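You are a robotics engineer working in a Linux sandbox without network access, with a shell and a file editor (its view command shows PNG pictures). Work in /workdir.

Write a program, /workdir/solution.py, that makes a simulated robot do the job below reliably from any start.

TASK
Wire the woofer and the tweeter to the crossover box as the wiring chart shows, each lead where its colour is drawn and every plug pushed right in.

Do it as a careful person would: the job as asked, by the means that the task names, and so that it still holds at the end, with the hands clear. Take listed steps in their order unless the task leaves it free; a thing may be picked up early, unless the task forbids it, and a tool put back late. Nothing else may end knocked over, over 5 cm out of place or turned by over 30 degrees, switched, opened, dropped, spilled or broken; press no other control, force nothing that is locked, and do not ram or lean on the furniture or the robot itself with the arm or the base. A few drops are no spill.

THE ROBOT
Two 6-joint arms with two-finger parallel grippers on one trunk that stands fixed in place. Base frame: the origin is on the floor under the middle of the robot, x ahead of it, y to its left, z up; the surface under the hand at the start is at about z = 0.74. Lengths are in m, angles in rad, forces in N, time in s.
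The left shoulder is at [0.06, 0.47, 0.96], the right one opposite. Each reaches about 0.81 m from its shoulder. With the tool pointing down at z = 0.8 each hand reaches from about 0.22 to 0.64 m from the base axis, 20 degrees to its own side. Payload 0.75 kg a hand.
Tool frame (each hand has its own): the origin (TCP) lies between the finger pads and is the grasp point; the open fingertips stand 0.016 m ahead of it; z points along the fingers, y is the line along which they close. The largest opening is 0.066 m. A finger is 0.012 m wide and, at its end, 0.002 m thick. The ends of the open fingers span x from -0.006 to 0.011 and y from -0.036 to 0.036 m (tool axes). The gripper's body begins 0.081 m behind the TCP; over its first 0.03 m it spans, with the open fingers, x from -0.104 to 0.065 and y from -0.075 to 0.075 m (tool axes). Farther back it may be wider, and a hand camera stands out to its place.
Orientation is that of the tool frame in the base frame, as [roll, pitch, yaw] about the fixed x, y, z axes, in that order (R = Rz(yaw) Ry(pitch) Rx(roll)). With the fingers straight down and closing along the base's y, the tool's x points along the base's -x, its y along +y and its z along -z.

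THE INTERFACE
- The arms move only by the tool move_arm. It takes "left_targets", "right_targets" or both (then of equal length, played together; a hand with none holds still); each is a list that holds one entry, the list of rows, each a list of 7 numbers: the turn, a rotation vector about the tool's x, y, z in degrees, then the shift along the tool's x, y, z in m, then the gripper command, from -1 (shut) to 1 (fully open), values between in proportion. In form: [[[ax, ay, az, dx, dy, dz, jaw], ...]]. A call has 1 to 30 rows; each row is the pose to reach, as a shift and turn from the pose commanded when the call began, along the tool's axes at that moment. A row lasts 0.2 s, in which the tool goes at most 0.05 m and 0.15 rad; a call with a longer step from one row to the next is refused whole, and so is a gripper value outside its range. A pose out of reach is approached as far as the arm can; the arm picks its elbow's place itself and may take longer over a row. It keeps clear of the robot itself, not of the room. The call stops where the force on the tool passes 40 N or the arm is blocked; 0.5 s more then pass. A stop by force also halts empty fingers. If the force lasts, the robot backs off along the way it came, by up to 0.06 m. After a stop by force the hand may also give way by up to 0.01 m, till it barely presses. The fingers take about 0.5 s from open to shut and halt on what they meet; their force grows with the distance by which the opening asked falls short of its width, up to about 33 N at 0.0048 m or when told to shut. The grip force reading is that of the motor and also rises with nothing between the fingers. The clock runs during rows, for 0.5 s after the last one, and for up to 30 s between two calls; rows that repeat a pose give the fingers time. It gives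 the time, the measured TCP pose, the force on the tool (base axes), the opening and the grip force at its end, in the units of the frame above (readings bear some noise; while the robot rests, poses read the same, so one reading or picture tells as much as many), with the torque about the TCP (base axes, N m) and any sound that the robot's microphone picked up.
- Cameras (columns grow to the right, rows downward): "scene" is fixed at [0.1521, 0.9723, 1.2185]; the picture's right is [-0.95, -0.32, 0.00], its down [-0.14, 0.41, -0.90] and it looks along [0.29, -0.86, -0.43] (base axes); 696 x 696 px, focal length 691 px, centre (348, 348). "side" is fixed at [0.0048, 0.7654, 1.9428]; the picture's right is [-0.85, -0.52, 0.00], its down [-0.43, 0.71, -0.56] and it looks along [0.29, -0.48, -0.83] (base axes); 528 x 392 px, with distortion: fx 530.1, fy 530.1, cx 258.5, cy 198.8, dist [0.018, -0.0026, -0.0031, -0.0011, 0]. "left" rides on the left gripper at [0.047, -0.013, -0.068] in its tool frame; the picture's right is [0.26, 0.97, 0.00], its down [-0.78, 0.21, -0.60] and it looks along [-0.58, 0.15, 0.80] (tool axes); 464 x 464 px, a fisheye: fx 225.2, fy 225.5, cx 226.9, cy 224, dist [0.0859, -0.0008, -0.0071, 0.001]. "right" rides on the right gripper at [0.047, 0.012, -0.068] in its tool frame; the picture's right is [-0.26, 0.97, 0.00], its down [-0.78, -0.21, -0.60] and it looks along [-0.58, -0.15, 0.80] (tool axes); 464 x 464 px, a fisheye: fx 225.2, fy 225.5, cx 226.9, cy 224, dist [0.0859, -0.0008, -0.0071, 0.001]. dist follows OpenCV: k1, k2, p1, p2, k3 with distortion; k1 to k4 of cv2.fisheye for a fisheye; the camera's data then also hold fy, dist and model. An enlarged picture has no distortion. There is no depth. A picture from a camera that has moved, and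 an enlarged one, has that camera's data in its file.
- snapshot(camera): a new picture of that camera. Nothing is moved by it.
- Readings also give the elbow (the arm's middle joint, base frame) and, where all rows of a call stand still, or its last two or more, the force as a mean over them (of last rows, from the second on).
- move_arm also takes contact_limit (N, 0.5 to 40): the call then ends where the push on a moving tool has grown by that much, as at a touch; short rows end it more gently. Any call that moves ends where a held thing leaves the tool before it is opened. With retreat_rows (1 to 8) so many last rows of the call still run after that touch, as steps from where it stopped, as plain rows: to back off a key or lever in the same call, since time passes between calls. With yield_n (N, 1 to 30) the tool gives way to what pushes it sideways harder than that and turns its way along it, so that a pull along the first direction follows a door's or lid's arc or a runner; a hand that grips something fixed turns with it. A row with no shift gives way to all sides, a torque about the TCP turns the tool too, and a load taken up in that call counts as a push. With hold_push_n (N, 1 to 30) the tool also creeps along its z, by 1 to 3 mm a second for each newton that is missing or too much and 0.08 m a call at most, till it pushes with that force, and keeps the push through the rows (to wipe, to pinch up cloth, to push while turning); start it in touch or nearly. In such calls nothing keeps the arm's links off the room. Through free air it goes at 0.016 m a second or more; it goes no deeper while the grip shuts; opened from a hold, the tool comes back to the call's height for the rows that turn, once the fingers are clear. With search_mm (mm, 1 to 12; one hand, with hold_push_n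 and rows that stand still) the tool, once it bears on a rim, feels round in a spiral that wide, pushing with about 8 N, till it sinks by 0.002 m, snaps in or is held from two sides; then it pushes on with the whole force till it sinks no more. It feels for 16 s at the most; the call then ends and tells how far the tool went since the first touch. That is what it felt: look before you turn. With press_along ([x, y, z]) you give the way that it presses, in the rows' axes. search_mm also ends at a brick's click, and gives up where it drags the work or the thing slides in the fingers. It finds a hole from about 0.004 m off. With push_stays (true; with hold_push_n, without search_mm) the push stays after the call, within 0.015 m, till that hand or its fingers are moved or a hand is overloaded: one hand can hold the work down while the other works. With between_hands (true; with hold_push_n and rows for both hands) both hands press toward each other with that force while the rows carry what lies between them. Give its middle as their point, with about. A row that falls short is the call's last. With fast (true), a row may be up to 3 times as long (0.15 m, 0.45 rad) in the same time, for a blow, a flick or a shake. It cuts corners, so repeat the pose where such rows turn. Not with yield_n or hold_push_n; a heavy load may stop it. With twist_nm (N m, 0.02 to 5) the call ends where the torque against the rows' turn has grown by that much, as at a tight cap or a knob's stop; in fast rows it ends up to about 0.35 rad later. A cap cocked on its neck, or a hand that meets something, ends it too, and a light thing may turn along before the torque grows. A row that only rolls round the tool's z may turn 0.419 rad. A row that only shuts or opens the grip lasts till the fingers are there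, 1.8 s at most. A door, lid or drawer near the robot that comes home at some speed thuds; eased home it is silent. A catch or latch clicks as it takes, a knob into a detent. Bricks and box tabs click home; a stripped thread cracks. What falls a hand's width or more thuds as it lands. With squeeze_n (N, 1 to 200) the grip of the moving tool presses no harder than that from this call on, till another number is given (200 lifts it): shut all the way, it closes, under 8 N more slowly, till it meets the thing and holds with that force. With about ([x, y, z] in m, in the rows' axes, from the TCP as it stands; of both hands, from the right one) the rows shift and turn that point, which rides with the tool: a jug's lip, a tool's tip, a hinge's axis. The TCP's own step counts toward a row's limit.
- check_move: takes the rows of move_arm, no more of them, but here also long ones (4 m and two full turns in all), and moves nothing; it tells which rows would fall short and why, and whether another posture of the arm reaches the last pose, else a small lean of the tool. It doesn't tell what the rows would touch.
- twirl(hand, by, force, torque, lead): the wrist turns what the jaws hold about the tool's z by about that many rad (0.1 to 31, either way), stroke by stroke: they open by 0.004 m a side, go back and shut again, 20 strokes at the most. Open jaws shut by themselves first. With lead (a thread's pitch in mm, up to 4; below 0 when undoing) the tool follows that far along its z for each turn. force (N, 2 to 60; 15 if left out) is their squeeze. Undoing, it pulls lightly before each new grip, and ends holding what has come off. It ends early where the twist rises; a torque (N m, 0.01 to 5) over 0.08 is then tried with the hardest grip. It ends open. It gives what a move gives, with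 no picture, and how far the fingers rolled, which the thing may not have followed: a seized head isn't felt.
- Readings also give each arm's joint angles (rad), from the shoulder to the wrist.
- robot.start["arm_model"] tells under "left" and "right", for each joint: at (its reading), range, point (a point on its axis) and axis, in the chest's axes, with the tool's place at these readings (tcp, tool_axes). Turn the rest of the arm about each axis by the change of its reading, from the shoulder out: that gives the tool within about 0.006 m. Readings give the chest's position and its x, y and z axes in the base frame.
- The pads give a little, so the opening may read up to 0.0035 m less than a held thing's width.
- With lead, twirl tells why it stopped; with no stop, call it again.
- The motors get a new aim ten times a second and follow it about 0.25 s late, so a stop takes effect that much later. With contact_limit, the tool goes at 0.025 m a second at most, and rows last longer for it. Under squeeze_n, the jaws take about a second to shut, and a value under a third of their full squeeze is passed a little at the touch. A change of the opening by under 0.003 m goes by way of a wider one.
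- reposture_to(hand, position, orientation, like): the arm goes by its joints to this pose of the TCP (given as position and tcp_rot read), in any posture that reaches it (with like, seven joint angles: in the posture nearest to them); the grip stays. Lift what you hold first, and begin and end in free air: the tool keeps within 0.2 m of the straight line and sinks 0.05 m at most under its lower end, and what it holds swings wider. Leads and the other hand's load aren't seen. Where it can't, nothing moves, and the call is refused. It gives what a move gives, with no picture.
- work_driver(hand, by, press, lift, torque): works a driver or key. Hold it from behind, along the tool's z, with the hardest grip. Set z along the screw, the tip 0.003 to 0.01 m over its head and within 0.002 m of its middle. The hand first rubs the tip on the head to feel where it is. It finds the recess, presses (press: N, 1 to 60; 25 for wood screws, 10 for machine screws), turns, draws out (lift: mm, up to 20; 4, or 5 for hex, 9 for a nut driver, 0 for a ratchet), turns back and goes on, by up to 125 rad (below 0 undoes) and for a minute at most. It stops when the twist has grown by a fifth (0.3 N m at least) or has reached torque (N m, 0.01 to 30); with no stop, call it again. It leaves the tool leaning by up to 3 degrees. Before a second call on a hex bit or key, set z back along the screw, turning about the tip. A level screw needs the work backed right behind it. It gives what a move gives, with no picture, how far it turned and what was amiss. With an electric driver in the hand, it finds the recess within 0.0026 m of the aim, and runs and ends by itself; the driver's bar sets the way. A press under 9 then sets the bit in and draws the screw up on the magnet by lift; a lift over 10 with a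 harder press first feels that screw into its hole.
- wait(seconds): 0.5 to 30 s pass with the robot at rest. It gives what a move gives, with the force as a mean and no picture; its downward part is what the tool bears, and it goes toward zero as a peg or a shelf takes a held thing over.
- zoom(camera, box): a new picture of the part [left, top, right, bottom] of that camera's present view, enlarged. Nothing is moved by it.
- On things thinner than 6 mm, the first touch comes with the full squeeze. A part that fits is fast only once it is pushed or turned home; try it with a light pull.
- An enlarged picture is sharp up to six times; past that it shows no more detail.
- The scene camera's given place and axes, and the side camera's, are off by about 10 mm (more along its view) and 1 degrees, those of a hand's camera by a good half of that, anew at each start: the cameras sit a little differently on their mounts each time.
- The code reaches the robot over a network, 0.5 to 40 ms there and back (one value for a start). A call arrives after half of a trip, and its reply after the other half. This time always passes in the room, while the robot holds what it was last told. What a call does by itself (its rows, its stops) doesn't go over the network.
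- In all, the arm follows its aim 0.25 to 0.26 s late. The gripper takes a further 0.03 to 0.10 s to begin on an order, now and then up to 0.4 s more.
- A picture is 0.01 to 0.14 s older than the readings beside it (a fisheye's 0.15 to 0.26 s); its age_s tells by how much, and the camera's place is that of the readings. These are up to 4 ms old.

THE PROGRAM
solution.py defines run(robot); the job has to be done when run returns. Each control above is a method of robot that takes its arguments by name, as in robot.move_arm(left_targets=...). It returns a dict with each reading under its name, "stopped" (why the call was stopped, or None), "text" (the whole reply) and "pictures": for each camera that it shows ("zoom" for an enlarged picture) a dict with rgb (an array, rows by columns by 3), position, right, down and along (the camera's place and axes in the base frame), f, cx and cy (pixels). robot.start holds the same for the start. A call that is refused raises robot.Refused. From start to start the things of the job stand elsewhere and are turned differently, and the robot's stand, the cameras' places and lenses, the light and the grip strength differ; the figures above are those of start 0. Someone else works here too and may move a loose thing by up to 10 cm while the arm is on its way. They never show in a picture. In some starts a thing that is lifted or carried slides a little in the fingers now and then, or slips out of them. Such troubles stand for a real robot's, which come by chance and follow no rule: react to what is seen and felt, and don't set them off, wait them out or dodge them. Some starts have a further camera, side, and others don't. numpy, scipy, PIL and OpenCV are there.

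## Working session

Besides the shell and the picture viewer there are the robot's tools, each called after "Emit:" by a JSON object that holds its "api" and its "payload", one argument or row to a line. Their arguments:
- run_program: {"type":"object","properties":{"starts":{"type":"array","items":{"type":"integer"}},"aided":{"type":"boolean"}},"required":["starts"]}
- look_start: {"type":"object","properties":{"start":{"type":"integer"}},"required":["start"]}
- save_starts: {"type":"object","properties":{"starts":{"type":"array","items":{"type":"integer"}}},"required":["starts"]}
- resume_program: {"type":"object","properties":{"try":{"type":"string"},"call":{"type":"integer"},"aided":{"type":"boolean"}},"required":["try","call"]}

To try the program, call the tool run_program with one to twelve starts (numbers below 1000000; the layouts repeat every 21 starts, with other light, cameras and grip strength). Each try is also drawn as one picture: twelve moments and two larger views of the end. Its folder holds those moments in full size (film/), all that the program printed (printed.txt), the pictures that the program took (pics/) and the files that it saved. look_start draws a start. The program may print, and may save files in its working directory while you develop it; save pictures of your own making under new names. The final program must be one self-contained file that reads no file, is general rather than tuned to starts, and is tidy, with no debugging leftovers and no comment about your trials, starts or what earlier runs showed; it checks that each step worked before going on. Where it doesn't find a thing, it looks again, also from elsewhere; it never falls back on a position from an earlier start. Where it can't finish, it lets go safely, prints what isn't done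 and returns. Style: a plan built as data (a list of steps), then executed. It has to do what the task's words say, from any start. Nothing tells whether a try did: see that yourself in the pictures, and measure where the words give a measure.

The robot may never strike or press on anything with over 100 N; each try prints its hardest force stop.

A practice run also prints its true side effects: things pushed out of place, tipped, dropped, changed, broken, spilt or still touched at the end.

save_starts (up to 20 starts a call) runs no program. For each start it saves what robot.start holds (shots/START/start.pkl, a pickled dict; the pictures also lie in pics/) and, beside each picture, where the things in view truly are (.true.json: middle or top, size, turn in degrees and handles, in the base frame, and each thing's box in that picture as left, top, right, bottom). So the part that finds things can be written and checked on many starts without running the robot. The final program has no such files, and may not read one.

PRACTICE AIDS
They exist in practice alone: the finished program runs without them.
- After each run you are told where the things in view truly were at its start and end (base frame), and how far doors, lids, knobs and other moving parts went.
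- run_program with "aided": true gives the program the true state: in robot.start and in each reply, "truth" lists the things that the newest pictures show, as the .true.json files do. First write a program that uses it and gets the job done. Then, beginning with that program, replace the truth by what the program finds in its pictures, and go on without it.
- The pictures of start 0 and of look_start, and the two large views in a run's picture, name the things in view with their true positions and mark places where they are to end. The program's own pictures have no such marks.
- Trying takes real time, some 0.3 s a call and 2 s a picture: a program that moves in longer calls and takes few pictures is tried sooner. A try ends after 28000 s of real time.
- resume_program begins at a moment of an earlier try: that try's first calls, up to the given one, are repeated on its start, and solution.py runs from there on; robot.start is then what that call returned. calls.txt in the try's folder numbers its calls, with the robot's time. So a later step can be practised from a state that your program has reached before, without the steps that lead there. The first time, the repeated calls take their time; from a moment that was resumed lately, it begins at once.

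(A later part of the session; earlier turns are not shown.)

```bash
cd /workdir/dev; ls; wc -l a_vision.py b_arm.py c_bench.py d_job.py z_dev.py; cat build.sh; cat a_vision.py
```

```text
a_vision.py
b_arm.py
build.sh
c_bench.py
d_job.py
gr.py
lay.py
mkstate.py
old
s_state.py
show.py
t1.py
t10.py
t11.py
t12.py
t13.py
t14.py
t15.py
t16.py
t17.py
t18.py
t19.py
t2.py
t20.py
t21.py
t22.py
t23.py
t24.py
t25.py
t26.py
t27.py
t28.py
t29.py
t3.py
t4.py
t5.py
t6.py
t7.py
t8.py
t9.py
tl.py
tools.py
tr.py
x_exp1.py
x_exp2.py
x_exp3.py
z_dev.py
  521 a_vision.py
  200 b_arm.py
  155 c_bench.py
  615 d_job.py
   51 z_dev.py
 1542 total
#!/bin/bash
cd /workdir/dev; cat "$@" z_dev.py > ../solution.py; python3 -c "import ast;ast.parse(open('../solution.py').read())"
from collections import Counter, namedtuple
from dataclasses import dataclass, replace
from functools import cache

import cv2
import numpy as np
from scipy.optimize import least_squares
from scipy.spatial.transform import Rotation

MM = 0.001
DEG = np.pi / 180
TABLE = 0.74


class Trouble(Exception):
    """A step did not work; the text says what was seen or felt."""


# ---------------------------------------------------------------- poses


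def pose(shift=(0, 0, 0), turn=(0, 0, 0)):
    """A 4x4 pose from a shift and a rotation vector."""
    T = np.eye(4)
    T[:3, :3] = cv2.Rodrigues(np.array(turn, float))[0]
    T[:3, 3] = shift
    return T


def inv(T):
    return np.linalg.inv(T)


def apply(T, points):
    return np.asarray(points) @ T[:3, :3].T + T[:3, 3]


def turn_of(T):
    return Rotation.from_matrix(T[:3, :3]).as_rotvec()


def yaw_of(T):
    return np.arctan2(T[1, 0], T[0, 0])


def level(position, yaw):
    return pose(position, (0, 0, yaw))


def apart(first, second):
    return np.linalg.norm(first[:3, 3] - second[:3, 3])


def unit(v):
    return v / (np.linalg.norm(v, axis=-1, keepdims=True) + 1e-12)


def grid(*axes):
    return np.stack(np.meshgrid(*axes, indexing="ij"), -1).reshape(-1, len(axes))


def span(reach, step):
    n = int(round(reach / step))
    return np.arange(-n, n + 1) * step


# ---------------------------------------------------------------- pictures


class View:
    """One picture, its lens, and the camera's pose in the room."""

    def __init__(self, picture, place):
        rgb = picture["rgb"].astype(np.float32)
        lit = rgb[rgb[..., 1] >= np.percentile(rgb[..., 1], 55)] + 1
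        self.rgb = rgb / np.median(lit / lit[:, 1:2], 0)
        self.place, self.maps = place, {}
        self.focal = np.array([picture["f"], picture.get("fy", picture["f"])])
        self.centre = np.array([picture["cx"], picture["cy"]])
        self.fisheye = picture["dist"] if picture.get("model") == "fisheye" else None
        self.hidden = np.zeros(self.rgb.shape[:2], np.float32)
        if self.fisheye is not None:
            rows, columns = np.indices(self.hidden.shape)
            self.hidden[np.hypot(columns - self.centre[0], rows - self.centre[1]) > 1.19 * self.focal[0]] = 1

    def pixels(self, points):
        """Pixels of points given in the camera's frame."""
        if self.fisheye is None:
            return points[..., :2] / np.maximum(points[..., 2:], 1e-4) * self.focal + self.centre
        radius = np.hypot(points[..., 0], points[..., 1]) + 1e-12
        angle = np.arctan2(radius, points[..., 2])
        bent = angle * np.polyval([*self.fisheye[::-1], 1], np.minimum(angle, 1.3) ** 2)
        return points[..., :2] * (bent / radius)[..., None] * self.focal + self.centre

    def project(self, points):
        return self.pixels(apply(inv(self.place), points))

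    def ray(self, pixel):
        """The unit direction, in the room, in which a pixel looks."""
        flat = (np.asarray(pixel, float) - self.centre) / self.focal
        if self.fisheye is not None:
            bent = angle = np.linalg.norm(flat) + 1e-9
            for _ in range(8):
                angle = bent / np.polyval([*self.fisheye[::-1], 1], angle ** 2)
            flat = flat * np.tan(min(angle, 1.5)) / bent
        return self.place[:3, :3] @ unit(np.r_[flat, 1])

    def channel(self, weights):
        if weights not in self.maps:
            self.maps[weights] = cv2.GaussianBlur(self.rgb @ np.array(weights, np.float32), (0, 0), 0.9)
        return self.maps[weights]

    def tint(self, colour):
        if colour not in self.maps:
            self.maps[colour] = tint(self.rgb, colour)
        return self.maps[colour]


def sample(image, pixels):
    """Image values at an array of pixels; NaN outside the picture."""
    flat = (pixels - 0.5).astype(np.float32).reshape(-1, 2)
    rows = np.resize(flat, (len(flat) // 1024 + 1, 1024, 2))
    values = cv2.remap(image, rows, None, cv2.INTER_LINEAR, borderValue=(np.nan,) * 4)
    return values.reshape(-1, *image.shape[2:])[:len(flat)].reshape(pixels.shape[:-1] + image.shape[2:])


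def hull_mask(view, solids, margin=0):
    """The pixels covered by convex solids, each given by its corners in the room."""
    mask = np.zeros(view.rgb.shape[:2], np.uint8)
    for corners in solids:
        between = (corners[:, None] + corners[None]).reshape(-1, 3) / 2
        pixels = np.clip(view.project(between) - 0.5, -3000, 3000)
        cv2.fillConvexPoly(mask, cv2.convexHull(np.round(pixels).astype(np.int32)), 1)
    return cv2.dilate(mask, np.ones((2 * margin + 1,) * 2, np.uint8)).astype(np.float32)


def find_edges(image, pixels, normals, reach, contrast):
    """Along each normal, the place of the steepest rise within reach, and whether there is one."""
    steps = np.arange(-reach - 1, reach + 1.01, 0.5)
    profile = sample(image, pixels[:, None] + steps[None, :, None] * normals[:, None])
    rise = np.nan_to_num(profile[:, 2:] - profile[:, :-2])
    favour = 1 - 0.4 * (steps[2:-2] / reach) ** 2
    best = np.argmax(rise[:, 1:-1] * favour, axis=1) + 1
    before, peak, after = (rise[np.arange(len(rise)), best + k] for k in (-1, 0, 1))
    nudge = np.clip(0.5 * (before - after) / np.minimum(before - 2 * peak + after, -1e-6), -1, 1)
    found = (peak > contrast) & (peak >= 0.97 * np.maximum(before, after))
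    return pixels + (steps[best + 1] + 0.5 * nudge)[:, None] * normals, found


class Fit:
    """A model's pose, refined until its outline lies on the picture's edges.

    outline(T) yields (points, pixel normals, image) for the model at pose T; the image rises
    across the edge along the normals. The pose is start @ pose(x), with spread as the prior on x.
    """

    def __init__(self, view, outline, start, spread, reaches, first=None, contrast=3.0):
        spread = np.array(spread, float)
        x = np.zeros(6) if first is None else np.array(first, float)
        to_camera = inv(view.place) @ start
        for reach in reaches:
            T = start @ pose(x[:3], x[3:])
            parts = []
            for points, normals, image in outline(T):
                pixels = view.project(apply(T, points))
                seen = sample(view.hidden, pixels) < 0.5
                edges, found = find_edges(image, pixels, normals, reach, contrast)
                parts.append((points, normals, edges, seen, found & seen))
            points, normals, edges, seen, found = (np.concatenate(p) for p in zip(*parts))

            def misses(x):
                return np.sum((view.pixels(apply(to_camera @ pose(x[:3], x[3:]), points)) - edges) * normals, 1)

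            for _ in range(4):
                miss = misses(x)
                slope = np.stack([(misses(x + step) - miss) / 1e-6 for step in np.eye(6) * 1e-6], 1)
                weight = found / (1 + (miss / (0.3 * reach)) ** 2) ** 2 / max(0.3 * reach, 0.8) ** 2
                knowledge = slope.T @ (slope * weight[:, None]) + np.diag(spread ** -2)
                x = x - np.linalg.solve(knowledge, slope.T @ (weight * miss) + x / spread ** 2)
        self.pose = start @ pose(x[:3], x[3:])
        self.change = x
        self.points, self.seen = points, seen
        self.good = found & (np.abs(misses(x)) < 0.45 * reaches[-1])
        self.share = self.good.sum() / max(seen.sum(), 1)
        self.covariance = np.linalg.inv(knowledge)


def flat_normals(view, T, points, tangents, outward):
    """Pixel normals of model edges, pointing the way that outward does."""
    at = view.project(apply(T, points))
    along = view.project(apply(T, points + 1e-4 * tangents)) - at
    normals = unit(np.c_[along[:, 1], -along[:, 0]])
    away = view.project(apply(T, points + 1e-4 * outward)) - at
    return normals * np.sign(np.sum(normals * away, 1))[:, None]


# ---------------------------------------------------------------- the fingers

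# One finger in the tool frame, y counted outward from its pad: three straight edges of its
# outline with the side on which they are free, and two convex solids that cover it.
FINGER_EDGES = MM * np.array([[[8.64, 0, 16.04], [-1.1, 0, 16.04]],
                              [[-1.1, 0, 16.04], [-17.37, 4.38, -30.7]],
                              [[13.15, 11.24, -5.7], [8.64, 2.15, 16.04]]])
FINGER_FREE = np.array([[0, -1, 0], [0, -1, 0], [0, 1, 1]])
FINGER_SOLIDS = [MM * np.array([[8.64, 0, 16], [-1.1, 0, 16], [8.64, 2.2, 16], [-1.1, 2.2, 16], [-25.5, 6.6, -54],
                                [-25.5, 24, -54], [19.5, 4.8, -36], [19.5, 23, -36]]),
                 MM * np.array([[x, y, z] for x, z in ((19, -33), (26, -38), (29, -45), (29, -53), (24, -64), (14, -80),
                                                       (-22, -80), (-25, -52))
                                for y in (0.1 * (16 - z), 23.5)])]


def both_fingers(points, opening):
    right = points + [0, opening / 2, 0]
    return [right, right * [1, -1, 1]]


def finger_solids(tool, opening):
    return [apply(tool, s) for solid in FINGER_SOLIDS for s in both_fingers(solid, opening)]


def calibrate_mount(picture, nominal, opening):
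    """The camera's true pose in the tool frame, from where the fingers show; None if they don't."""
    view = View(picture, np.eye(4))
    image = view.channel((0.34, 0.33, 0.33))
    ends = np.concatenate(both_fingers(FINGER_EDGES, opening))
    share = np.linspace(0.12, 0.88, 14)[None, :, None]
    on_tool = (ends[:, :1] * (1 - share) + ends[:, 1:] * share).reshape(-1, 3)
    points = apply(inv(nominal), on_tool)
    tangents = np.repeat(unit(ends[:, 1] - ends[:, 0]), 14, 0) @ nominal[:3, :3]
    outward = np.repeat(np.r_[FINGER_FREE, FINGER_FREE * [1, -1, 1]], 14, 0) @ nominal[:3, :3]

    def outline(T):
        return [(points, flat_normals(view, T, points, tangents, outward), image)]

    shifts = grid(span(12 * MM, MM), span(12 * MM, MM), span(21 * MM, 1.5 * MM))
    pixels = view.pixels(points[None] + shifts[:, None])
    step = outline(np.eye(4))[0][1] * view.focal[0] / 110
    score = np.nansum(np.clip(sample(image, pixels + step) - sample(image, pixels - step), -50, 50), 1)
    fit = Fit(view, outline, np.eye(4), [6 * MM] * 3 + [0.5 * DEG] * 3, (6, 3, 2, 1.5),
              first=np.r_[shifts[np.argmax(score)], 0, 0, 0])
    return nominal @ inv(fit.pose) if fit.share > 0.7 else None


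# ---------------------------------------------------------------- a pair of sockets

# The pair's frame lies on the panel midway between its sockets: x into the box, y left, z up.
SOCKET_HEIGHT = 0.039
SOCKET_SIDE = 26 * MM
DISC = 11 * MM


def pair_marks():
    """Points and outward normals on the two discs and on the + and - printed under them."""
    points, outward = [], []
    for side in (1, -1):
        for angle in np.linspace(0, 2 * np.pi, 48, endpoint=False):
            outward.append(np.array([0, np.cos(angle), np.sin(angle)]))
            points.append([0, side * SOCKET_SIDE, 0] + DISC * outward[-1])
        middle = np.array([0, side * SOCKET_SIDE, -24 * MM])
        y, z = np.eye(3)[1:]
        for along, across in ((y, z), (z, y))[:2 if side > 0 else 1]:
            for s in (1, -1):
                for t in (-4.8, -3, 3, 4.8):
                    points.append(middle + MM * (t * along + 1.3 * s * across))
                    outward.append(s * across)
                for t in (-0.3, 0.3):
                    points.append(middle + MM * (6 * s * along + t * across))
                    outward.append(s * along)
    return np.array(points), np.array(outward)


MARKS, MARKS_OUT = pair_marks()
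ON_RED_DISC = np.arange(len(MARKS)) < 48


def pair_scores(view, poses, gap=1.3 * MM):
    """How well each pose lays the pair's marks on dark-to-light edges, from 0 to 1."""
    in_camera = inv(view.place) @ poses

    def at(points):
        return view.pixels(points @ in_camera[:, :3, :3].transpose(0, 2, 1) + in_camera[:, None, :3, 3])

    rgb = cv2.GaussianBlur(view.rgb, (0, 0), 0.7) + 8
    inner, outer = sample(rgb, at(MARKS - gap * MARKS_OUT)), sample(rgb, at(MARKS + gap * MARKS_OUT))
    edge = np.clip(np.log(outer[..., 1] / inner[..., 1]) / 0.45, -1, 1)
    red = np.log(inner[..., 0] / inner[..., 1] * outer[..., 1] / outer[..., 0]) > 0.35
    edge = np.where(red == ON_RED_DISC, edge, np.minimum(edge, 0))
    seen = sample(view.hidden, at(MARKS)) < 0.5
    return np.nansum(edge * seen, 1) / np.maximum(seen.sum(1), 0.4 * len(MARKS))


def fit_pair(view, guess, spread, first=None):
    image = view.channel((0, 1, 0))
    tangents = np.cross(MARKS_OUT, [1, 0, 0])
    scale = view.focal[0] / np.linalg.norm(guess[:3, 3] - view.place[:3, 3])

    def outline(T):
        return [(MARKS, flat_normals(view, T, MARKS, tangents, MARKS_OUT), image)]

    reaches = [max(r * MM * scale, 1.5) for r in (2.5, 1.5, 0.8, 0.4, 0.3)]
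    return Fit(view, outline, guess, spread, reaches, first)


def find_pairs(view):
    """Every pair of sockets that the picture shows, as fits."""
    rgb = cv2.GaussianBlur(view.rgb, (0, 0), 0.7) + 8
    red = (rgb[..., 0] > 1.9 * rgb[..., 1]) & (rgb[..., 0] > 1.7 * rgb[..., 2]) & (view.hidden < 0.5)
    eye, fits = view.place[:3, 3], []
    for contour in cv2.findContours(red.astype(np.uint8), cv2.RETR_EXTERNAL, cv2.CHAIN_APPROX_NONE)[0]:
        if cv2.contourArea(contour) < 25:
            continue
        middle, sizes, _ = cv2.minAreaRect(contour)
        ray = view.ray(np.add(middle, 0.5))
        width = np.linalg.norm(view.ray(np.add(middle, [0.5 + max(sizes) / 2, 0.5])) - ray) * 2
        if min(sizes) < 0.3 * max(sizes) or ray[0] < 0.2:
            continue
        poses = []
        for distance in 2 * DISC / width * np.exp(span(0.3, 0.04)):
            spot = eye + distance * ray
            if abs(spot[2] - TABLE - SOCKET_HEIGHT) < 0.02 + 0.1 * distance:
                poses += [level(spot, yaw) @ pose(turn=(roll, 0, 0)) @ pose((0, -SOCKET_SIDE, 0))
                          for yaw in span(30 * DEG, 7.5 * DEG) for roll in span(6 * DEG, 2 * DEG)]
        if not poses:
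            continue
        scores = pair_scores(view, np.array(poses))
        if scores.max() > 0.4:
            fit = fit_pair(view, poses[np.argmax(scores)], [0.03] * 3 + [6 * DEG, 6 * DEG, 15 * DEG])
            if fit.good.sum() > 0.55 * len(MARKS):
                fits.append(fit)
    return fits


# ---------------------------------------------------------------- a plug

# The plug's frame lies in the middle of its barrel: x along the pin, z up.
PIN = 18 * MM
FRONT = 15 * MM
TIP = np.array([FRONT + PIN, 0, 0])
HALF_WIDTH = 6 * MM
GOLD = (-0.5, -0.5, 1)
# Channel weights in which each colour is darker than the table.
COLOURS = {"red": (-1, 0.5, 0.5), "black": (0.34, 0.33, 0.33), "yellow": GOLD, "blue": (0.8, 0.2, -1)}


def ring(x, radius, squareness=2.0):
    angle = np.linspace(0, 2 * np.pi, 24, endpoint=False)
    c, s = np.cos(angle), np.sin(angle)
    r = radius / (np.abs(c) ** squareness + np.abs(s) ** squareness) ** (1 / squareness)
    return MM * np.c_[np.full(24, x), r * c, r * s]


PLUG_SOLIDS = [np.r_[ring(15, 5.3, 4), ring(14.3, 6, 4), ring(-14.3, 6, 4), ring(-15, 5.3, 4)],
               np.r_[ring(-15, 3.8), ring(-25, 2.7)],
               np.r_[ring(15, 1.7), ring(31.5, 1.7), ring(33, 1.0)]]
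CABLE_END = np.r_[ring(-21, 2.2), ring(-27, 3.5)]


def plug_outline(view, colour, pin=True, roll=15 * DEG):
    """The outline function of a plug: the rim of the union of its sleeve, pin and barrel, which is rolled that far."""
    images = [view.channel(COLOURS[colour])] * 2 + [view.channel(GOLD)] * pin
    solids = [apply(pose(turn=(roll, 0, 0)), solid) for solid in [*PLUG_SOLIDS, CABLE_END]]

    def outline(T):
        corners = [view.project(apply(T, solid)).astype(np.float32) for solid in solids]
        rims = [cv2.convexHull(c, returnPoints=False)[:, 0] for c in corners]
        parts = []
        for k, (solid, image) in enumerate(zip(solids, images)):
            loop = np.r_[rims[k], rims[k][0]]
            way = np.r_[0, np.cumsum(np.linalg.norm(np.diff(corners[k][loop], axis=0), axis=1))]
            marks = np.linspace(0, way[-1], (90, 36, 44)[k], endpoint=False) + 1e-3
            side = np.searchsorted(way, marks) - 1
            share = ((marks - way[side]) / np.diff(way)[side])[:, None]
            points = solid[loop[side]] * (1 - share) + solid[loop[side + 1]] * share
            along = corners[k][loop[side + 1]] - corners[k][loop[side]]
            normals = unit(np.c_[along[:, 1], -along[:, 0]])
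            pixels = view.project(apply(T, points))
            free = np.array([all(cv2.pointPolygonTest(corners[j][rims[j]], tuple(p), True) < -1.5
                                 for j in range(len(corners)) if j != k) for p in pixels])
            parts.append((points[free], normals[free], image))
        return parts

    return outline


def fit_plug(view, colour, guess, spread, first=None, pin=True):
    """The best fit of a plug, whose squarish barrel may be rolled any way."""
    scale = view.focal[0] / np.linalg.norm(guess[:3, 3] - view.place[:3, 3])
    reaches, fits = [max(r * MM * scale, 1.5) for r in (2, 1.3, 0.8, 0.6, 0.5)], []
    for roll in np.array([0, 15, -15, 30, -30, 45]) * DEG:
        fits.append(Fit(view, plug_outline(view, colour, pin, roll), guess, spread, reaches, first, contrast=1.5))
        if fits[-1].share > 0.88:
            break
    return max(fits, key=lambda fit: fit.share)


def track_plug(view, colour, guess, shifts, turns, spread, pin=True):
    """A fit of a plug that lies near the guess, begun at the best of so many shifts and turns in its own frame."""
    scale = view.focal[0] / np.linalg.norm(guess[:3, 3] - view.place[:3, 3])
    outline, best = plug_outline(view, colour, pin), (-np.inf, None)
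    for turn in turns:
        T, score = guess @ pose(turn=turn), 0
        for points, normals, image in outline(T):
            pixels = view.project(apply(T, points)[None] + (shifts @ guess[:3, :3].T)[:, None])
            step = normals * max(0.7 * MM * scale, 1.0)
            rise = np.nan_to_num(sample(image, pixels + step) - sample(image, pixels - step))
            score += np.sum(np.tanh(rise / 15) * (sample(view.hidden, pixels) < 0.5), 1)
        if score.max() > best[0]:
            best = score.max(), np.r_[shifts[np.argmax(score)], turn]
    return fit_plug(view, colour, guess, spread, best[1], pin)


def tint(rgb, colour):
    """How much each pixel looks like a colour, from 0 to 1. For black only differences count: 1 is much darker."""
    r, g, b = np.moveaxis(np.nan_to_num(rgb, nan=200) + 8, -1, 0)
    if colour == "black":
        top = np.maximum(np.maximum(r, g), b)
        coloured = np.clip(4 - 6 * np.minimum(np.minimum(r, g), b) / top, 0, 1)
        return ((1 - coloured) * np.log(260 / top) / 0.5).astype(np.float32)
    if colour == "red":
        value = np.minimum(0.74 - np.maximum(g, b) / r, b / g - 0.65)
    elif colour == "yellow":
        value = np.minimum(0.8 - b / g, g / r - 0.66)
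    else:
        value = 0.78 - r / b
    return np.clip(0.5 + 5 * value, 0, 1).astype(np.float32)


def best_plug_pose(view, colour, poses, shifts):
    """The score, up to about 1, and the pose at which a plug's outline best parts its colour from the rest."""
    scale = view.focal[0] / np.linalg.norm(poses[0][:3, 3] - view.place[:3, 3])
    body, gold = view.tint(colour), view.tint("yellow")
    outline, best = plug_outline(view, colour), (-1, None)
    fan = np.c_[grid(np.arange(0, 12, 3), span(6, 1.5)), np.zeros(36)].reshape(4, 9, 3) * MM
    for T in poses:
        score = 0
        for (points, normals, _), image, gap in zip(outline(T), (body, body, gold), (2.0, 1.8, 1.5)):
            pixels = view.project(apply(T, points)[None] + shifts[:, None])
            step = normals * max(gap * MM * scale, 1.0)
            drop = np.clip(np.nan_to_num(sample(image, pixels - step) - sample(image, pixels + step)), -1, 1)
            score += np.sum(drop * (sample(view.hidden, pixels) < 0.5), 1) / 130
        T = pose(shifts[np.argmax(score)]) @ T
        behind, ahead = (np.nan_to_num(sample(body, view.project(apply(T, fan + [x, 0, 0])))).max(1).mean()
                         for x in (-41 * MM, 41 * MM))
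        score = score.max() + 0.15 * np.clip(behind - ahead, -1, 1)
        if score > best[0]:
            best = score, T
    return best


def find_bars(image, step):
    """The (index, direction) of the barrel-sized bars that stand out in a map of the table."""
    for operation, size in ((cv2.MORPH_OPEN, 3), (cv2.MORPH_CLOSE, 5), (cv2.MORPH_OPEN, 7)):
        image = cv2.morphologyEx(image, operation, cv2.getStructuringElement(cv2.MORPH_ELLIPSE, (size, size)))
    cells = grid(span(21 * MM, step), span(21 * MM, step))
    yaws, responses = np.arange(0, 180, 15) * DEG, []
    for yaw in yaws:
        along, across = (cells @ level((0, 0, 0), yaw)[:2, :2]).T
        bars = [(np.abs(along) < 14 * MM) & (np.abs(across - side) < half)
                for side, half in ((0, 5 * MM), (14 * MM, 2.5 * MM), (-14 * MM, 2.5 * MM))]
        core, left, right = (cv2.filter2D(image, -1, (bar / bar.sum()).reshape(2 * [int(len(cells) ** 0.5)])) for bar in bars)
        responses.append(core - np.maximum(left, right))
    best = np.max(responses, 0)
    best, bars = best * (best >= cv2.dilate(best, np.ones((9, 9), np.uint8))), []
    while best.max() > 0.3 and len(bars) < 8:
        row, column = np.unravel_index(np.argmax(best), best.shape)
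        bars.append(((row, column), yaws[np.argmax([r[row, column] for r in responses])]))
        cv2.circle(best, (int(column), int(row)), int(16 * MM / step), 0, -1)
    return bars


def find_plugs(view, colours, on_bench):
    """The plugs that lie where on_bench(points) allows, as (colour, score, fit)."""
    step, height, eye = 1.5 * MM, TABLE + HALF_WIDTH, view.place[:3, 3]
    reach = span(1.5 * (eye[2] - height), step)
    spots = np.c_[grid(reach, reach) + eye[:2], np.full(len(reach) ** 2, height)].reshape(len(reach), -1, 3)
    pixels = view.project(spots)
    usable = (sample(view.hidden, pixels) < 0.5) & on_bench(spots.reshape(-1, 3)).reshape(len(reach), -1)
    if not usable.any():
        return []
    crop = np.ix_(*(np.flatnonzero(usable.any(axis)) for axis in (1, 0)))
    spots, from_above, found = spots[crop], sample(view.rgb, pixels[crop]), []
    shifts = grid(span(7.5 * MM, 1.5 * MM), span(7.5 * MM, 1.5 * MM), [0])
    for colour in colours:
        for cell, direction in find_bars(tint(from_above, colour) * usable[crop], step):
            yaws = direction + np.r_[span(22.5, 7.5), 180 + span(22.5, 7.5)] * DEG
            score, guess = best_plug_pose(view, colour, [level(spots[cell], yaw) for yaw in yaws], shifts)
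            if score > 0.45:
                spread = [5 * MM, 5 * MM, 1.5 * MM, 3 * DEG, 2 * DEG, 10 * DEG]
                fit = fit_plug(view, colour, guess, spread)
                found.append((colour, 0.6 * score + 0.4 * fit.share, fit))
    return found


# ---------------------------------------------------------------- the chart


def read_chart(view, crossover):
    """The colour drawn at each socket from left to right, or None.

    A level line across the chart just under its sockets meets eight strokes, two of each colour.
    """
    across, up = span(0.24, MM)[::-1], np.arange(0.03, 0.35, MM)
    spots = apply(crossover, np.insert(grid(up, across)[:, ::-1], 0, 0.25, axis=1))
    pixels = view.project(spots).reshape(len(up), len(across), 2)
    rgb, clear = sample(view.rgb, pixels), sample(view.hidden, pixels) < 0.5
    tints = {colour: tint(rgb, colour) for colour in COLOURS}
    tints["black"] = 0.85 * cv2.morphologyEx(tints["black"], cv2.MORPH_TOPHAT, np.ones((15, 15), np.uint8))
    strokes = {colour: (image > 0.5) & clear for colour, image in tints.items()}
    chromatic = np.any([mask for colour, mask in strokes.items() if colour != "black"], 0)
    strokes["black"] &= cv2.dilate(chromatic.astype(np.uint8), np.ones((5, 7), np.uint8)) == 0
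    votes = Counter()
    for row in range(len(up)):
        met = []
        for colour, mask in strokes.items():
            ends = np.flatnonzero(np.diff(np.r_[0, mask[row], 0])).reshape(-1, 2)
            met += [(first, colour) for first, last in ends if 2 <= last - first <= 12]
        order = tuple(colour for _, colour in sorted(met))
        if sorted(order) == sorted(2 * list(COLOURS)):
            votes[order] += 1
    ranked = votes.most_common(2) + [(None, 0)] * 2
    return ranked[0][0] if ranked[0][1] >= max(4, 3 * ranked[1][1]) else None
```

```bash
cd /workdir/dev; cat b_arm.py; cat c_bench.py
```

```text
# ---------------------------------------------------------------- an arm

JOINTS = [0, 1, 3, 4, 5, 6]
FRICTION = np.array([2.5, 16, 6.5, 2, 3, 2]) * 1e-3
FULL_OPENING = 66 * MM
WRIST = 0.2
HAND_DOWN = np.diag([-1.0, 1, -1, 1])


def hand_pose(position, yaw=0.0, pitch=0.0, lean=0.0):
    """The fingers down, then pitched ahead, leant about the heading, and turned to it."""
    return level(position, yaw) @ pose(turn=(lean, 0, 0)) @ pose(turn=(0, -pitch, 0)) @ HAND_DOWN


def shifted(T, by):
    return pose(by) @ T


def drawn_up(tool, height):
    """The tool, drawn back along its fingers till it is that much higher."""
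    return tool @ pose((0, 0, height / tool[2, 2]))


def jaw_for(opening):
    return float(min(1, 2 * opening / FULL_OPENING - 1))


def between(start, goal, pace, turn_pace):
    """Even steps from start (left out) to goal."""
    shift, turn = goal[:3, 3] - start[:3, 3], turn_of(inv(start) @ goal)
    count = max(1, int(np.ceil(max(np.linalg.norm(shift) / pace, np.linalg.norm(turn) / turn_pace))))
    return [shifted(start @ pose(turn=turn * k / count), shift * k / count) for k in range(1, count + 1)]


class Arm:
    """An arm with its camera. Poses are the tool's true ones, as far as the joints' offsets are known."""

    def __init__(self, robot, side):
        self.robot, self.side = robot, side
        self.outward = 1 if side == "left" else -1
        model, chest = robot.start["arm_model"][side], np.array(robot.start["chest position"])
        self.zero = np.array(model["at"])[JOINTS]
        self.limits = np.array(model["range"])[JOINTS]
        self.points = np.array(model["point"])[JOINTS] + chest
        self.axes = unit(np.array(model["axis"])[JOINTS])
        self.tool_zero = pose(model["tcp"] + chest, Rotation.from_matrix(np.transpose(model["tool_axes"])).as_rotvec())
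        turn = Rotation.from_euler("xyz", [-36.6, 0, 90 - 14.8 * self.outward], degrees=True)
        self.mount = pose(MM * np.array([47.4, -12.5 * self.outward, -67.5]), turn.as_rotvec())
        self.lens = View(robot.start["pictures"][side], np.eye(4))
        self.offsets = np.zeros(6)
        self.sag = np.zeros(6)
        self.friction = FRICTION.copy()
        self.heading = np.zeros(6)
        self.jaw = 1.0
        self.take(robot.start)
        self.command = self.read_pose

    def forward(self, angles):
        """The tool's pose at these joint angles, and its Jacobian."""
        T, axes, points = np.eye(4), [], []
        for axis, point, angle in zip(self.axes, self.points, angles - self.zero):
            axes.append(T[:3, :3] @ axis)
            points.append(apply(T, point))
            link = pose(turn=axis * angle)
            link[:3, 3] = point - link[:3, :3] @ point
            T = T @ link
        T = T @ self.tool_zero
        return T, np.r_[np.cross(axes, T[:3, 3] - points).T, np.transpose(axes)]

    def inverse(self, goal, angles):
        """The joint angles for a pose, sought from the given ones."""
        for _ in range(30):
            T, slope = self.forward(angles)
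            miss = np.r_[goal[:3, 3] - T[:3, 3], turn_of(goal @ inv(T))]
            if np.abs(miss).max() < 1e-5:
                break
            step = np.linalg.solve(slope.T @ slope + 1e-5 * np.eye(6), slope.T @ miss)
            angles = angles + step / max(1, np.abs(step).max() / 0.4)
        return angles

    def take(self, reply):
        self.reply = reply
        turn = Rotation.from_euler("xyz", reply[self.side + "_tcp_rot"])
        self.read_pose = pose(reply[self.side + "_position"], turn.as_rotvec())
        self.read = self.inverse(self.read_pose, np.array(reply[self.side + "_joint angles"])[JOINTS])
        self.opening = reply[self.side + "_grip_width"]

    @property
    def tool(self):
        return self.forward(self.read + self.offsets)[0]

    @property
    def force(self):
        return np.array(self.reply.get(self.side + "_mean force", self.reply[self.side + "_wrist_force"]))

    def send(self, commands, rest=0):
        """Plays commanded poses, then rests for so many rows."""
        path = [self.command]
        for command in commands:
            path += between(path[-1], command, 0.045, 0.135)
        path = path[1:] + path[-1:] * rest
        for first in range(0, len(path), 30):
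            steps = [inv(self.command) @ T for T in path[first:first + 30]]
            rows = [[*(turn_of(T) / DEG).tolist(), *T[:3, 3].tolist(), self.jaw] for T in steps]
            self.take(self.robot.move_arm(**{self.side + "_targets": [rows]}))
            self.command = self.command @ steps[-1]
            note("send", side=self.side, command=self.command, read=self.read, reply=self.reply, n=len(rows))  #DEV
            if self.reply["stopped"]:
                self.command, self.heading = self.read_pose, np.zeros(6)
                raise Trouble(f"the {self.side} arm {self.reply['stopped']}")
            if "out of reach" in self.reply["text"]:
                self.command = self.forward(self.read + self.sag + self.heading * self.friction)[0]
                raise Trouble(f"the {self.side} arm fell short")

    def orders(self, goals, pace):
        """The commands that lead through the goals, each joint led by as much as friction holds it back."""
        angles, at, commands = self.read + self.offsets, self.tool, []
        for goal in goals:
            for T in between(at, goal, pace, max(3 * pace, 0.03)):
                before, angles = angles, self.inverse(T, angles)
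                self.heading = np.where(np.abs(angles - before) > 4e-4, np.sign(angles - before), self.heading)
                led = angles - self.offsets + self.sag + self.heading * self.friction
                commands.append(self.forward(np.clip(led, *(self.limits + (0.03, -0.03)).T))[0])
            at = goal
        return commands

    def go(self, *goals, opening=None, pace=0.03, rest=2, gain=1.0, free=True):
        """Moves along straight lines through the goals, and learns that share of how far the joints lag."""
        if opening is not None:
            self.jaw = jaw_for(opening)
        heading, read = self.heading, self.read
        self.send(self.orders(goals, pace), rest)
        if free and abs(self.force[2]) > 13:
            what = "bears on something" if self.force[2] > 0 else "is held down"
            self.relax(self.sag)
            raise Trouble(f"the {self.side} hand {what}")
        lag = self.inverse(self.command, self.read) - self.read
        short = (lag - self.sag) * self.heading - self.friction
        if np.abs(self.read - read).max() < 0.03:
            learnt = self.friction + (heading * self.heading < 0) * short * [0.1, 0.4, 0.2, 0.1, 0.1, 0.1]
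            self.friction = np.clip(learnt, FRICTION / 2, FRICTION * 1.6)
        self.sag = self.sag + gain * (lag - self.heading * self.friction - self.sag)
        note("go", side=self.side, goal=goals[-1], tool=self.tool, heading=self.heading, lag=lag, friction=self.friction, want=self.inverse(goals[-1], self.read + self.offsets) - self.offsets, read=self.read, sag=self.sag)  #DEV

    def relax(self, sag):
        """Stops pressing: the arm stays where it is, with the sag that it had in free air."""
        self.sag, self.heading = sag, np.zeros(6)
        self.send([self.forward(self.read + sag)[0]], 1)

    def posture(self, goal):
        """The joint angles for a pose, with the elbow up and the wrist bent down."""
        way = apply(goal, (0, 0, -WRIST)) - self.points[1]
        waist = -np.arctan2(way[1], way[0])
        roll = (waist + np.arctan2(-goal[0, 1], goal[1, 1]) + np.pi) % (2 * np.pi) - np.pi
        return self.inverse(goal, np.array([waist, 0.3, 1.5, 0, 1.1, roll]))

    def strain(self, goal):
        """0 for a pose that the arm takes with ease, over 1 for one that it should not try."""
        stretch = (np.linalg.norm(apply(goal, (0, 0, -WRIST)) - self.points[1]) - 0.55) / 0.045
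        if stretch > 1.3:
            return (2 * stretch) ** 2
        angles = self.posture(goal) - self.offsets
        room = np.minimum(angles - self.limits[:, 0], self.limits[:, 1] - angles).min()
        return max(0, stretch, (0.5 - angles[4]) / 0.35, (0.3 - room) / 0.25, (0.13 - room) / 0.05) ** 2

    def travel(self, goal, height, opening=None, rest=2):
        """Goes up to that height, across, and down to the goal, turning the way that the joints can."""
        start = self.tool
        first, last = (shifted(T, (0, 0, max(0, height - T[2, 3]))) for T in (start, goal))
        goals = [first]
        for share in (0.25, 0.5, 0.75):
            T = self.forward((self.read + self.offsets) * (1 - share) + self.posture(last) * share)[0]
            T[:3, 3] = first[:3, 3] * (1 - share) + last[:3, 3] * share
            goals += [T] * bool(np.linalg.norm(turn_of(inv(start) @ goal)) > 0.6)
        goals.append(last)
        if apart(start, last) > 0.1 and goal[2, 3] < height - 0.02:
            self.go(*goals, opening=opening, rest=1)
            goals = []
        self.go(*goals, goal, opening=opening, rest=rest)

    def grip(self, opening):
        self.jaw = jaw_for(opening)
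        self.send([self.command], 2)

    def look(self, at=None, size=0.0):
        """A new view from the hand's camera, enlarged to size about a point if one is given."""
        place = self.tool @ self.mount
        if at is None:
            picture = self.robot.snapshot(camera=self.side)["pictures"][self.side]
        else:
            half = np.clip(self.lens.focal[0] * size / 2 / np.linalg.norm(at - place[:3, 3]), 40, 150)
            middle = np.clip(self.lens.pixels(apply(inv(place), at)), half, len(self.lens.rgb) - half)
            box = np.r_[middle - half, middle + half].round().astype(int).tolist()
            picture = self.robot.zoom(camera=self.side, box=box)["pictures"]["zoom"]
        view = View(picture, place)
        view.hidden += hull_mask(view, finger_solids(self.tool, self.opening), 1)
        note("look", side=self.side, view=view, tool=self.tool, read=self.read, opening=self.opening, mount=self.mount, offsets=self.offsets)  #DEV
        return view


# ---------------------------------------------------------------- the boxes


def upright(T):
    """The pose of a pair of sockets, set level and at its known height."""
    return level([*T[:2, 3], TABLE + SOCKET_HEIGHT], yaw_of(T))


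class Sighting:
    """A pair of sockets as one arm saw it."""

    def __init__(self, arm, fit):
        self.arm, self.read, self.from_tool = arm, arm.read, inv(arm.tool) @ fit.pose
        self.distance = np.linalg.norm(self.from_tool[:3, 3])
        floor = np.diag(np.r_[[0.5 * MM] * 3, [0.15 * DEG] * 3] ** 2)
        self.weight = np.linalg.cholesky(np.linalg.inv(fit.covariance + floor)).T

    @property
    def pose(self):
        return self.arm.forward(self.read + self.arm.offsets)[0] @ self.from_tool


def group_sightings(sightings):
    """The sightings in groups of one pair each, from left to right. The nearest ones found the groups."""
    groups = []
    for sighting in sorted(sightings, key=lambda s: s.distance):
        gaps = [abs(group[0].pose[1, 3] - sighting.pose[1, 3]) for group in groups]
        if min(gaps, default=1) < 0.06:
            groups[np.argmin(gaps)].append(sighting)
        elif min(gaps, default=1) > 0.08 and sighting.distance < 0.33 and len(groups) < 4:
            groups.append([sighting])
    return sorted(groups, key=lambda group: -group[0].pose[1, 3])


def calibrate(arms, sightings):
    """Sets the joints' offsets so that all sightings agree; gives the pairs from left to right."""
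    groups = group_sightings(sightings)
    weights = np.array([s.weight for group in groups for s in group])

    def unpack(x):
        for arm, offsets in zip(arms, x[:12].reshape(2, 6)):
            arm.offsets = offsets
        return [level([px, py, TABLE + SOCKET_HEIGHT], yaw) for px, py, yaw in x[12:].reshape(-1, 3)]

    def misses(x):
        gaps = np.array([inv(pair) @ s.pose for pair, group in zip(unpack(x), groups) for s in group])
        gaps = np.c_[gaps[:, :3, 3], Rotation.from_matrix(gaps[:, :3, :3]).as_rotvec()]
        return np.r_[np.einsum("nij,nj->ni", weights, gaps).ravel(), x[:12] / 0.03]

    first = [arm.offsets for arm in arms] + [[*g[0].pose[:2, 3], yaw_of(g[0].pose)] for g in groups]
    return unpack(least_squares(misses, np.concatenate(first), x_scale=0.01, loss="soft_l1", f_scale=2, ftol=1e-3).x)


# ---------------------------------------------------------------- holds and leads

CABLE_LENGTH = 0.33
AJAR = 25 * MM
SEATED = pose((-FRONT, 0, 0))
HAND_BODY = MM * np.array([[x, side * y, -81] for x, y in ((-104, 25), (-20, 75), (20, 75), (65, 25)) for side in (1, -1)])


@dataclass
class Hold:
    """How the plug for a socket is taken and held."""
    cost: float
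    arm: Arm
    index: int
    taken: np.ndarray  # its pose in the tool frame as meant; plug is that as last seen
    lean: float = 0.0  # its roll in the socket
    skew: float = 0.0  # how far the shutting fingers turn it on the table
    opening: float = AJAR

    def __post_init__(self):
        self.plug = self.taken

    def tool_at(self, plug):
        return plug @ pose(turn=(0, 0, self.skew)) @ inv(self.taken)


def easiest(holds):
    return min(holds, key=lambda hold: hold.cost)


def plug_in_hand(pitch, back=2 * MM):
    """A plug's pose in the frame of a tool that takes it from the table at this pitch, so far behind its middle."""
    pad = np.array([3.4 * MM, 0, 16 * MM - (5.6 * MM - 5.2 * MM * np.sin(pitch)) / np.cos(pitch)])
    return pose(pad) @ inv(hand_pose((-back, 0, 0), pitch=pitch))


def squared_up(plug):
    """A plug's pose in the tool frame once the shut fingers have set it straight."""
    return pose(plug[:3, 3] * [1, 0, 1]) @ inv(hand_pose((0, 0, 0), pitch=np.arctan2(plug[2, 0], -plug[0, 0])))


def lying(T):
    """The pose of a plug, set flat on the table."""
    return level([*T[:2, 3], TABLE + HALF_WIDTH], yaw_of(T))


def hand_points(tool, opening):
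    """Points all over the fingers and the body of a hand."""
    fingers = finger_solids(tool, opening)
    between_corners = [(share * solid[:, None] + (1 - share) * solid[None]).reshape(-1, 3)
                       for solid in fingers[:2] for share in (0.15, 0.3, 0.45)]
    return np.concatenate([*between_corners, *fingers[2:], apply(tool, HAND_BODY)])


def room_by_plugs(points, plugs):
    """The least distance from these points to the barrels of these plugs."""
    gaps = [1.0]
    for plug in plugs:
        x, y, z = apply(inv(plug), points).T
        gaps.append(np.linalg.norm([x - np.clip(x, -0.016, 0.011), y, z], axis=0).min() - HALF_WIDTH)
    return min(gaps)


def lead_line(first, second):
    """Where a lead with its plugs at these poses will lie, seen from above."""
    t = np.linspace(0, 1, 60)[:, None]
    weights = np.c_[(1 - t) ** 3, 3 * t * (1 - t) ** 2, 3 * t ** 2 * (1 - t), t ** 3]
    for bulge in np.arange(0.035, 0.3, 0.005):
        knots = [apply(T, (-back, 0, 0)) for T, back in ((first, 0.025), (first, bulge), (second, bulge), (second, 0.025))]
        cable = weights @ knots
        if np.linalg.norm(np.diff(cable, axis=0), axis=1).sum() > CABLE_LENGTH - 0.01:
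            break
    plugs = [apply(T, np.outer(span(25 * MM, 5 * MM), (1, 0, 0))) for T in (first, second)]
    return np.concatenate([cable, *plugs])[:, :2]


def wiring_order(chart, lies, goals):
    """The sockets in the order in which the leads get least in the way of the plugs still to be taken."""
    ends = {colour: [index for index in range(8) if chart[index] == colour] for colour in COLOURS}

    @cache
    def hindrance(index, colour, placed):
        line = lead_line(*(goals[end] if end in placed else lies[end] for end in ends[colour]))
        nearest = np.linalg.norm(line - lies[index][:2, 3], axis=1).min()
        return np.exp(-(nearest / 0.035) ** 2) if placed else 0.5 * np.exp(-(nearest / 0.015) ** 2)

    @cache
    def best(done):
        choices = []
        for rank, index in enumerate(sorted(set(range(8)) - done)):
            cost = 0.02 * rank + sum(hindrance(index, colour, done & frozenset(ends[colour]))
                                     for colour in COLOURS if colour != chart[index])
            for twin in set(ends[chart[index]]) - done - {index}:
                uncrossed = (goals[index][1, 3] - lies[twin][1, 3]) * np.sign(twin - index)
                cost += 3 * max(0, apart(goals[index], lies[twin]) - 0.22) + 1.5 * np.clip(1 - uncrossed / 0.06, 0, 1.5)
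            later, order = best(done | {index})
            choices.append((cost + later, [index] + order))
        return min(choices, default=(0, []))

    return best(frozenset())[1]
```

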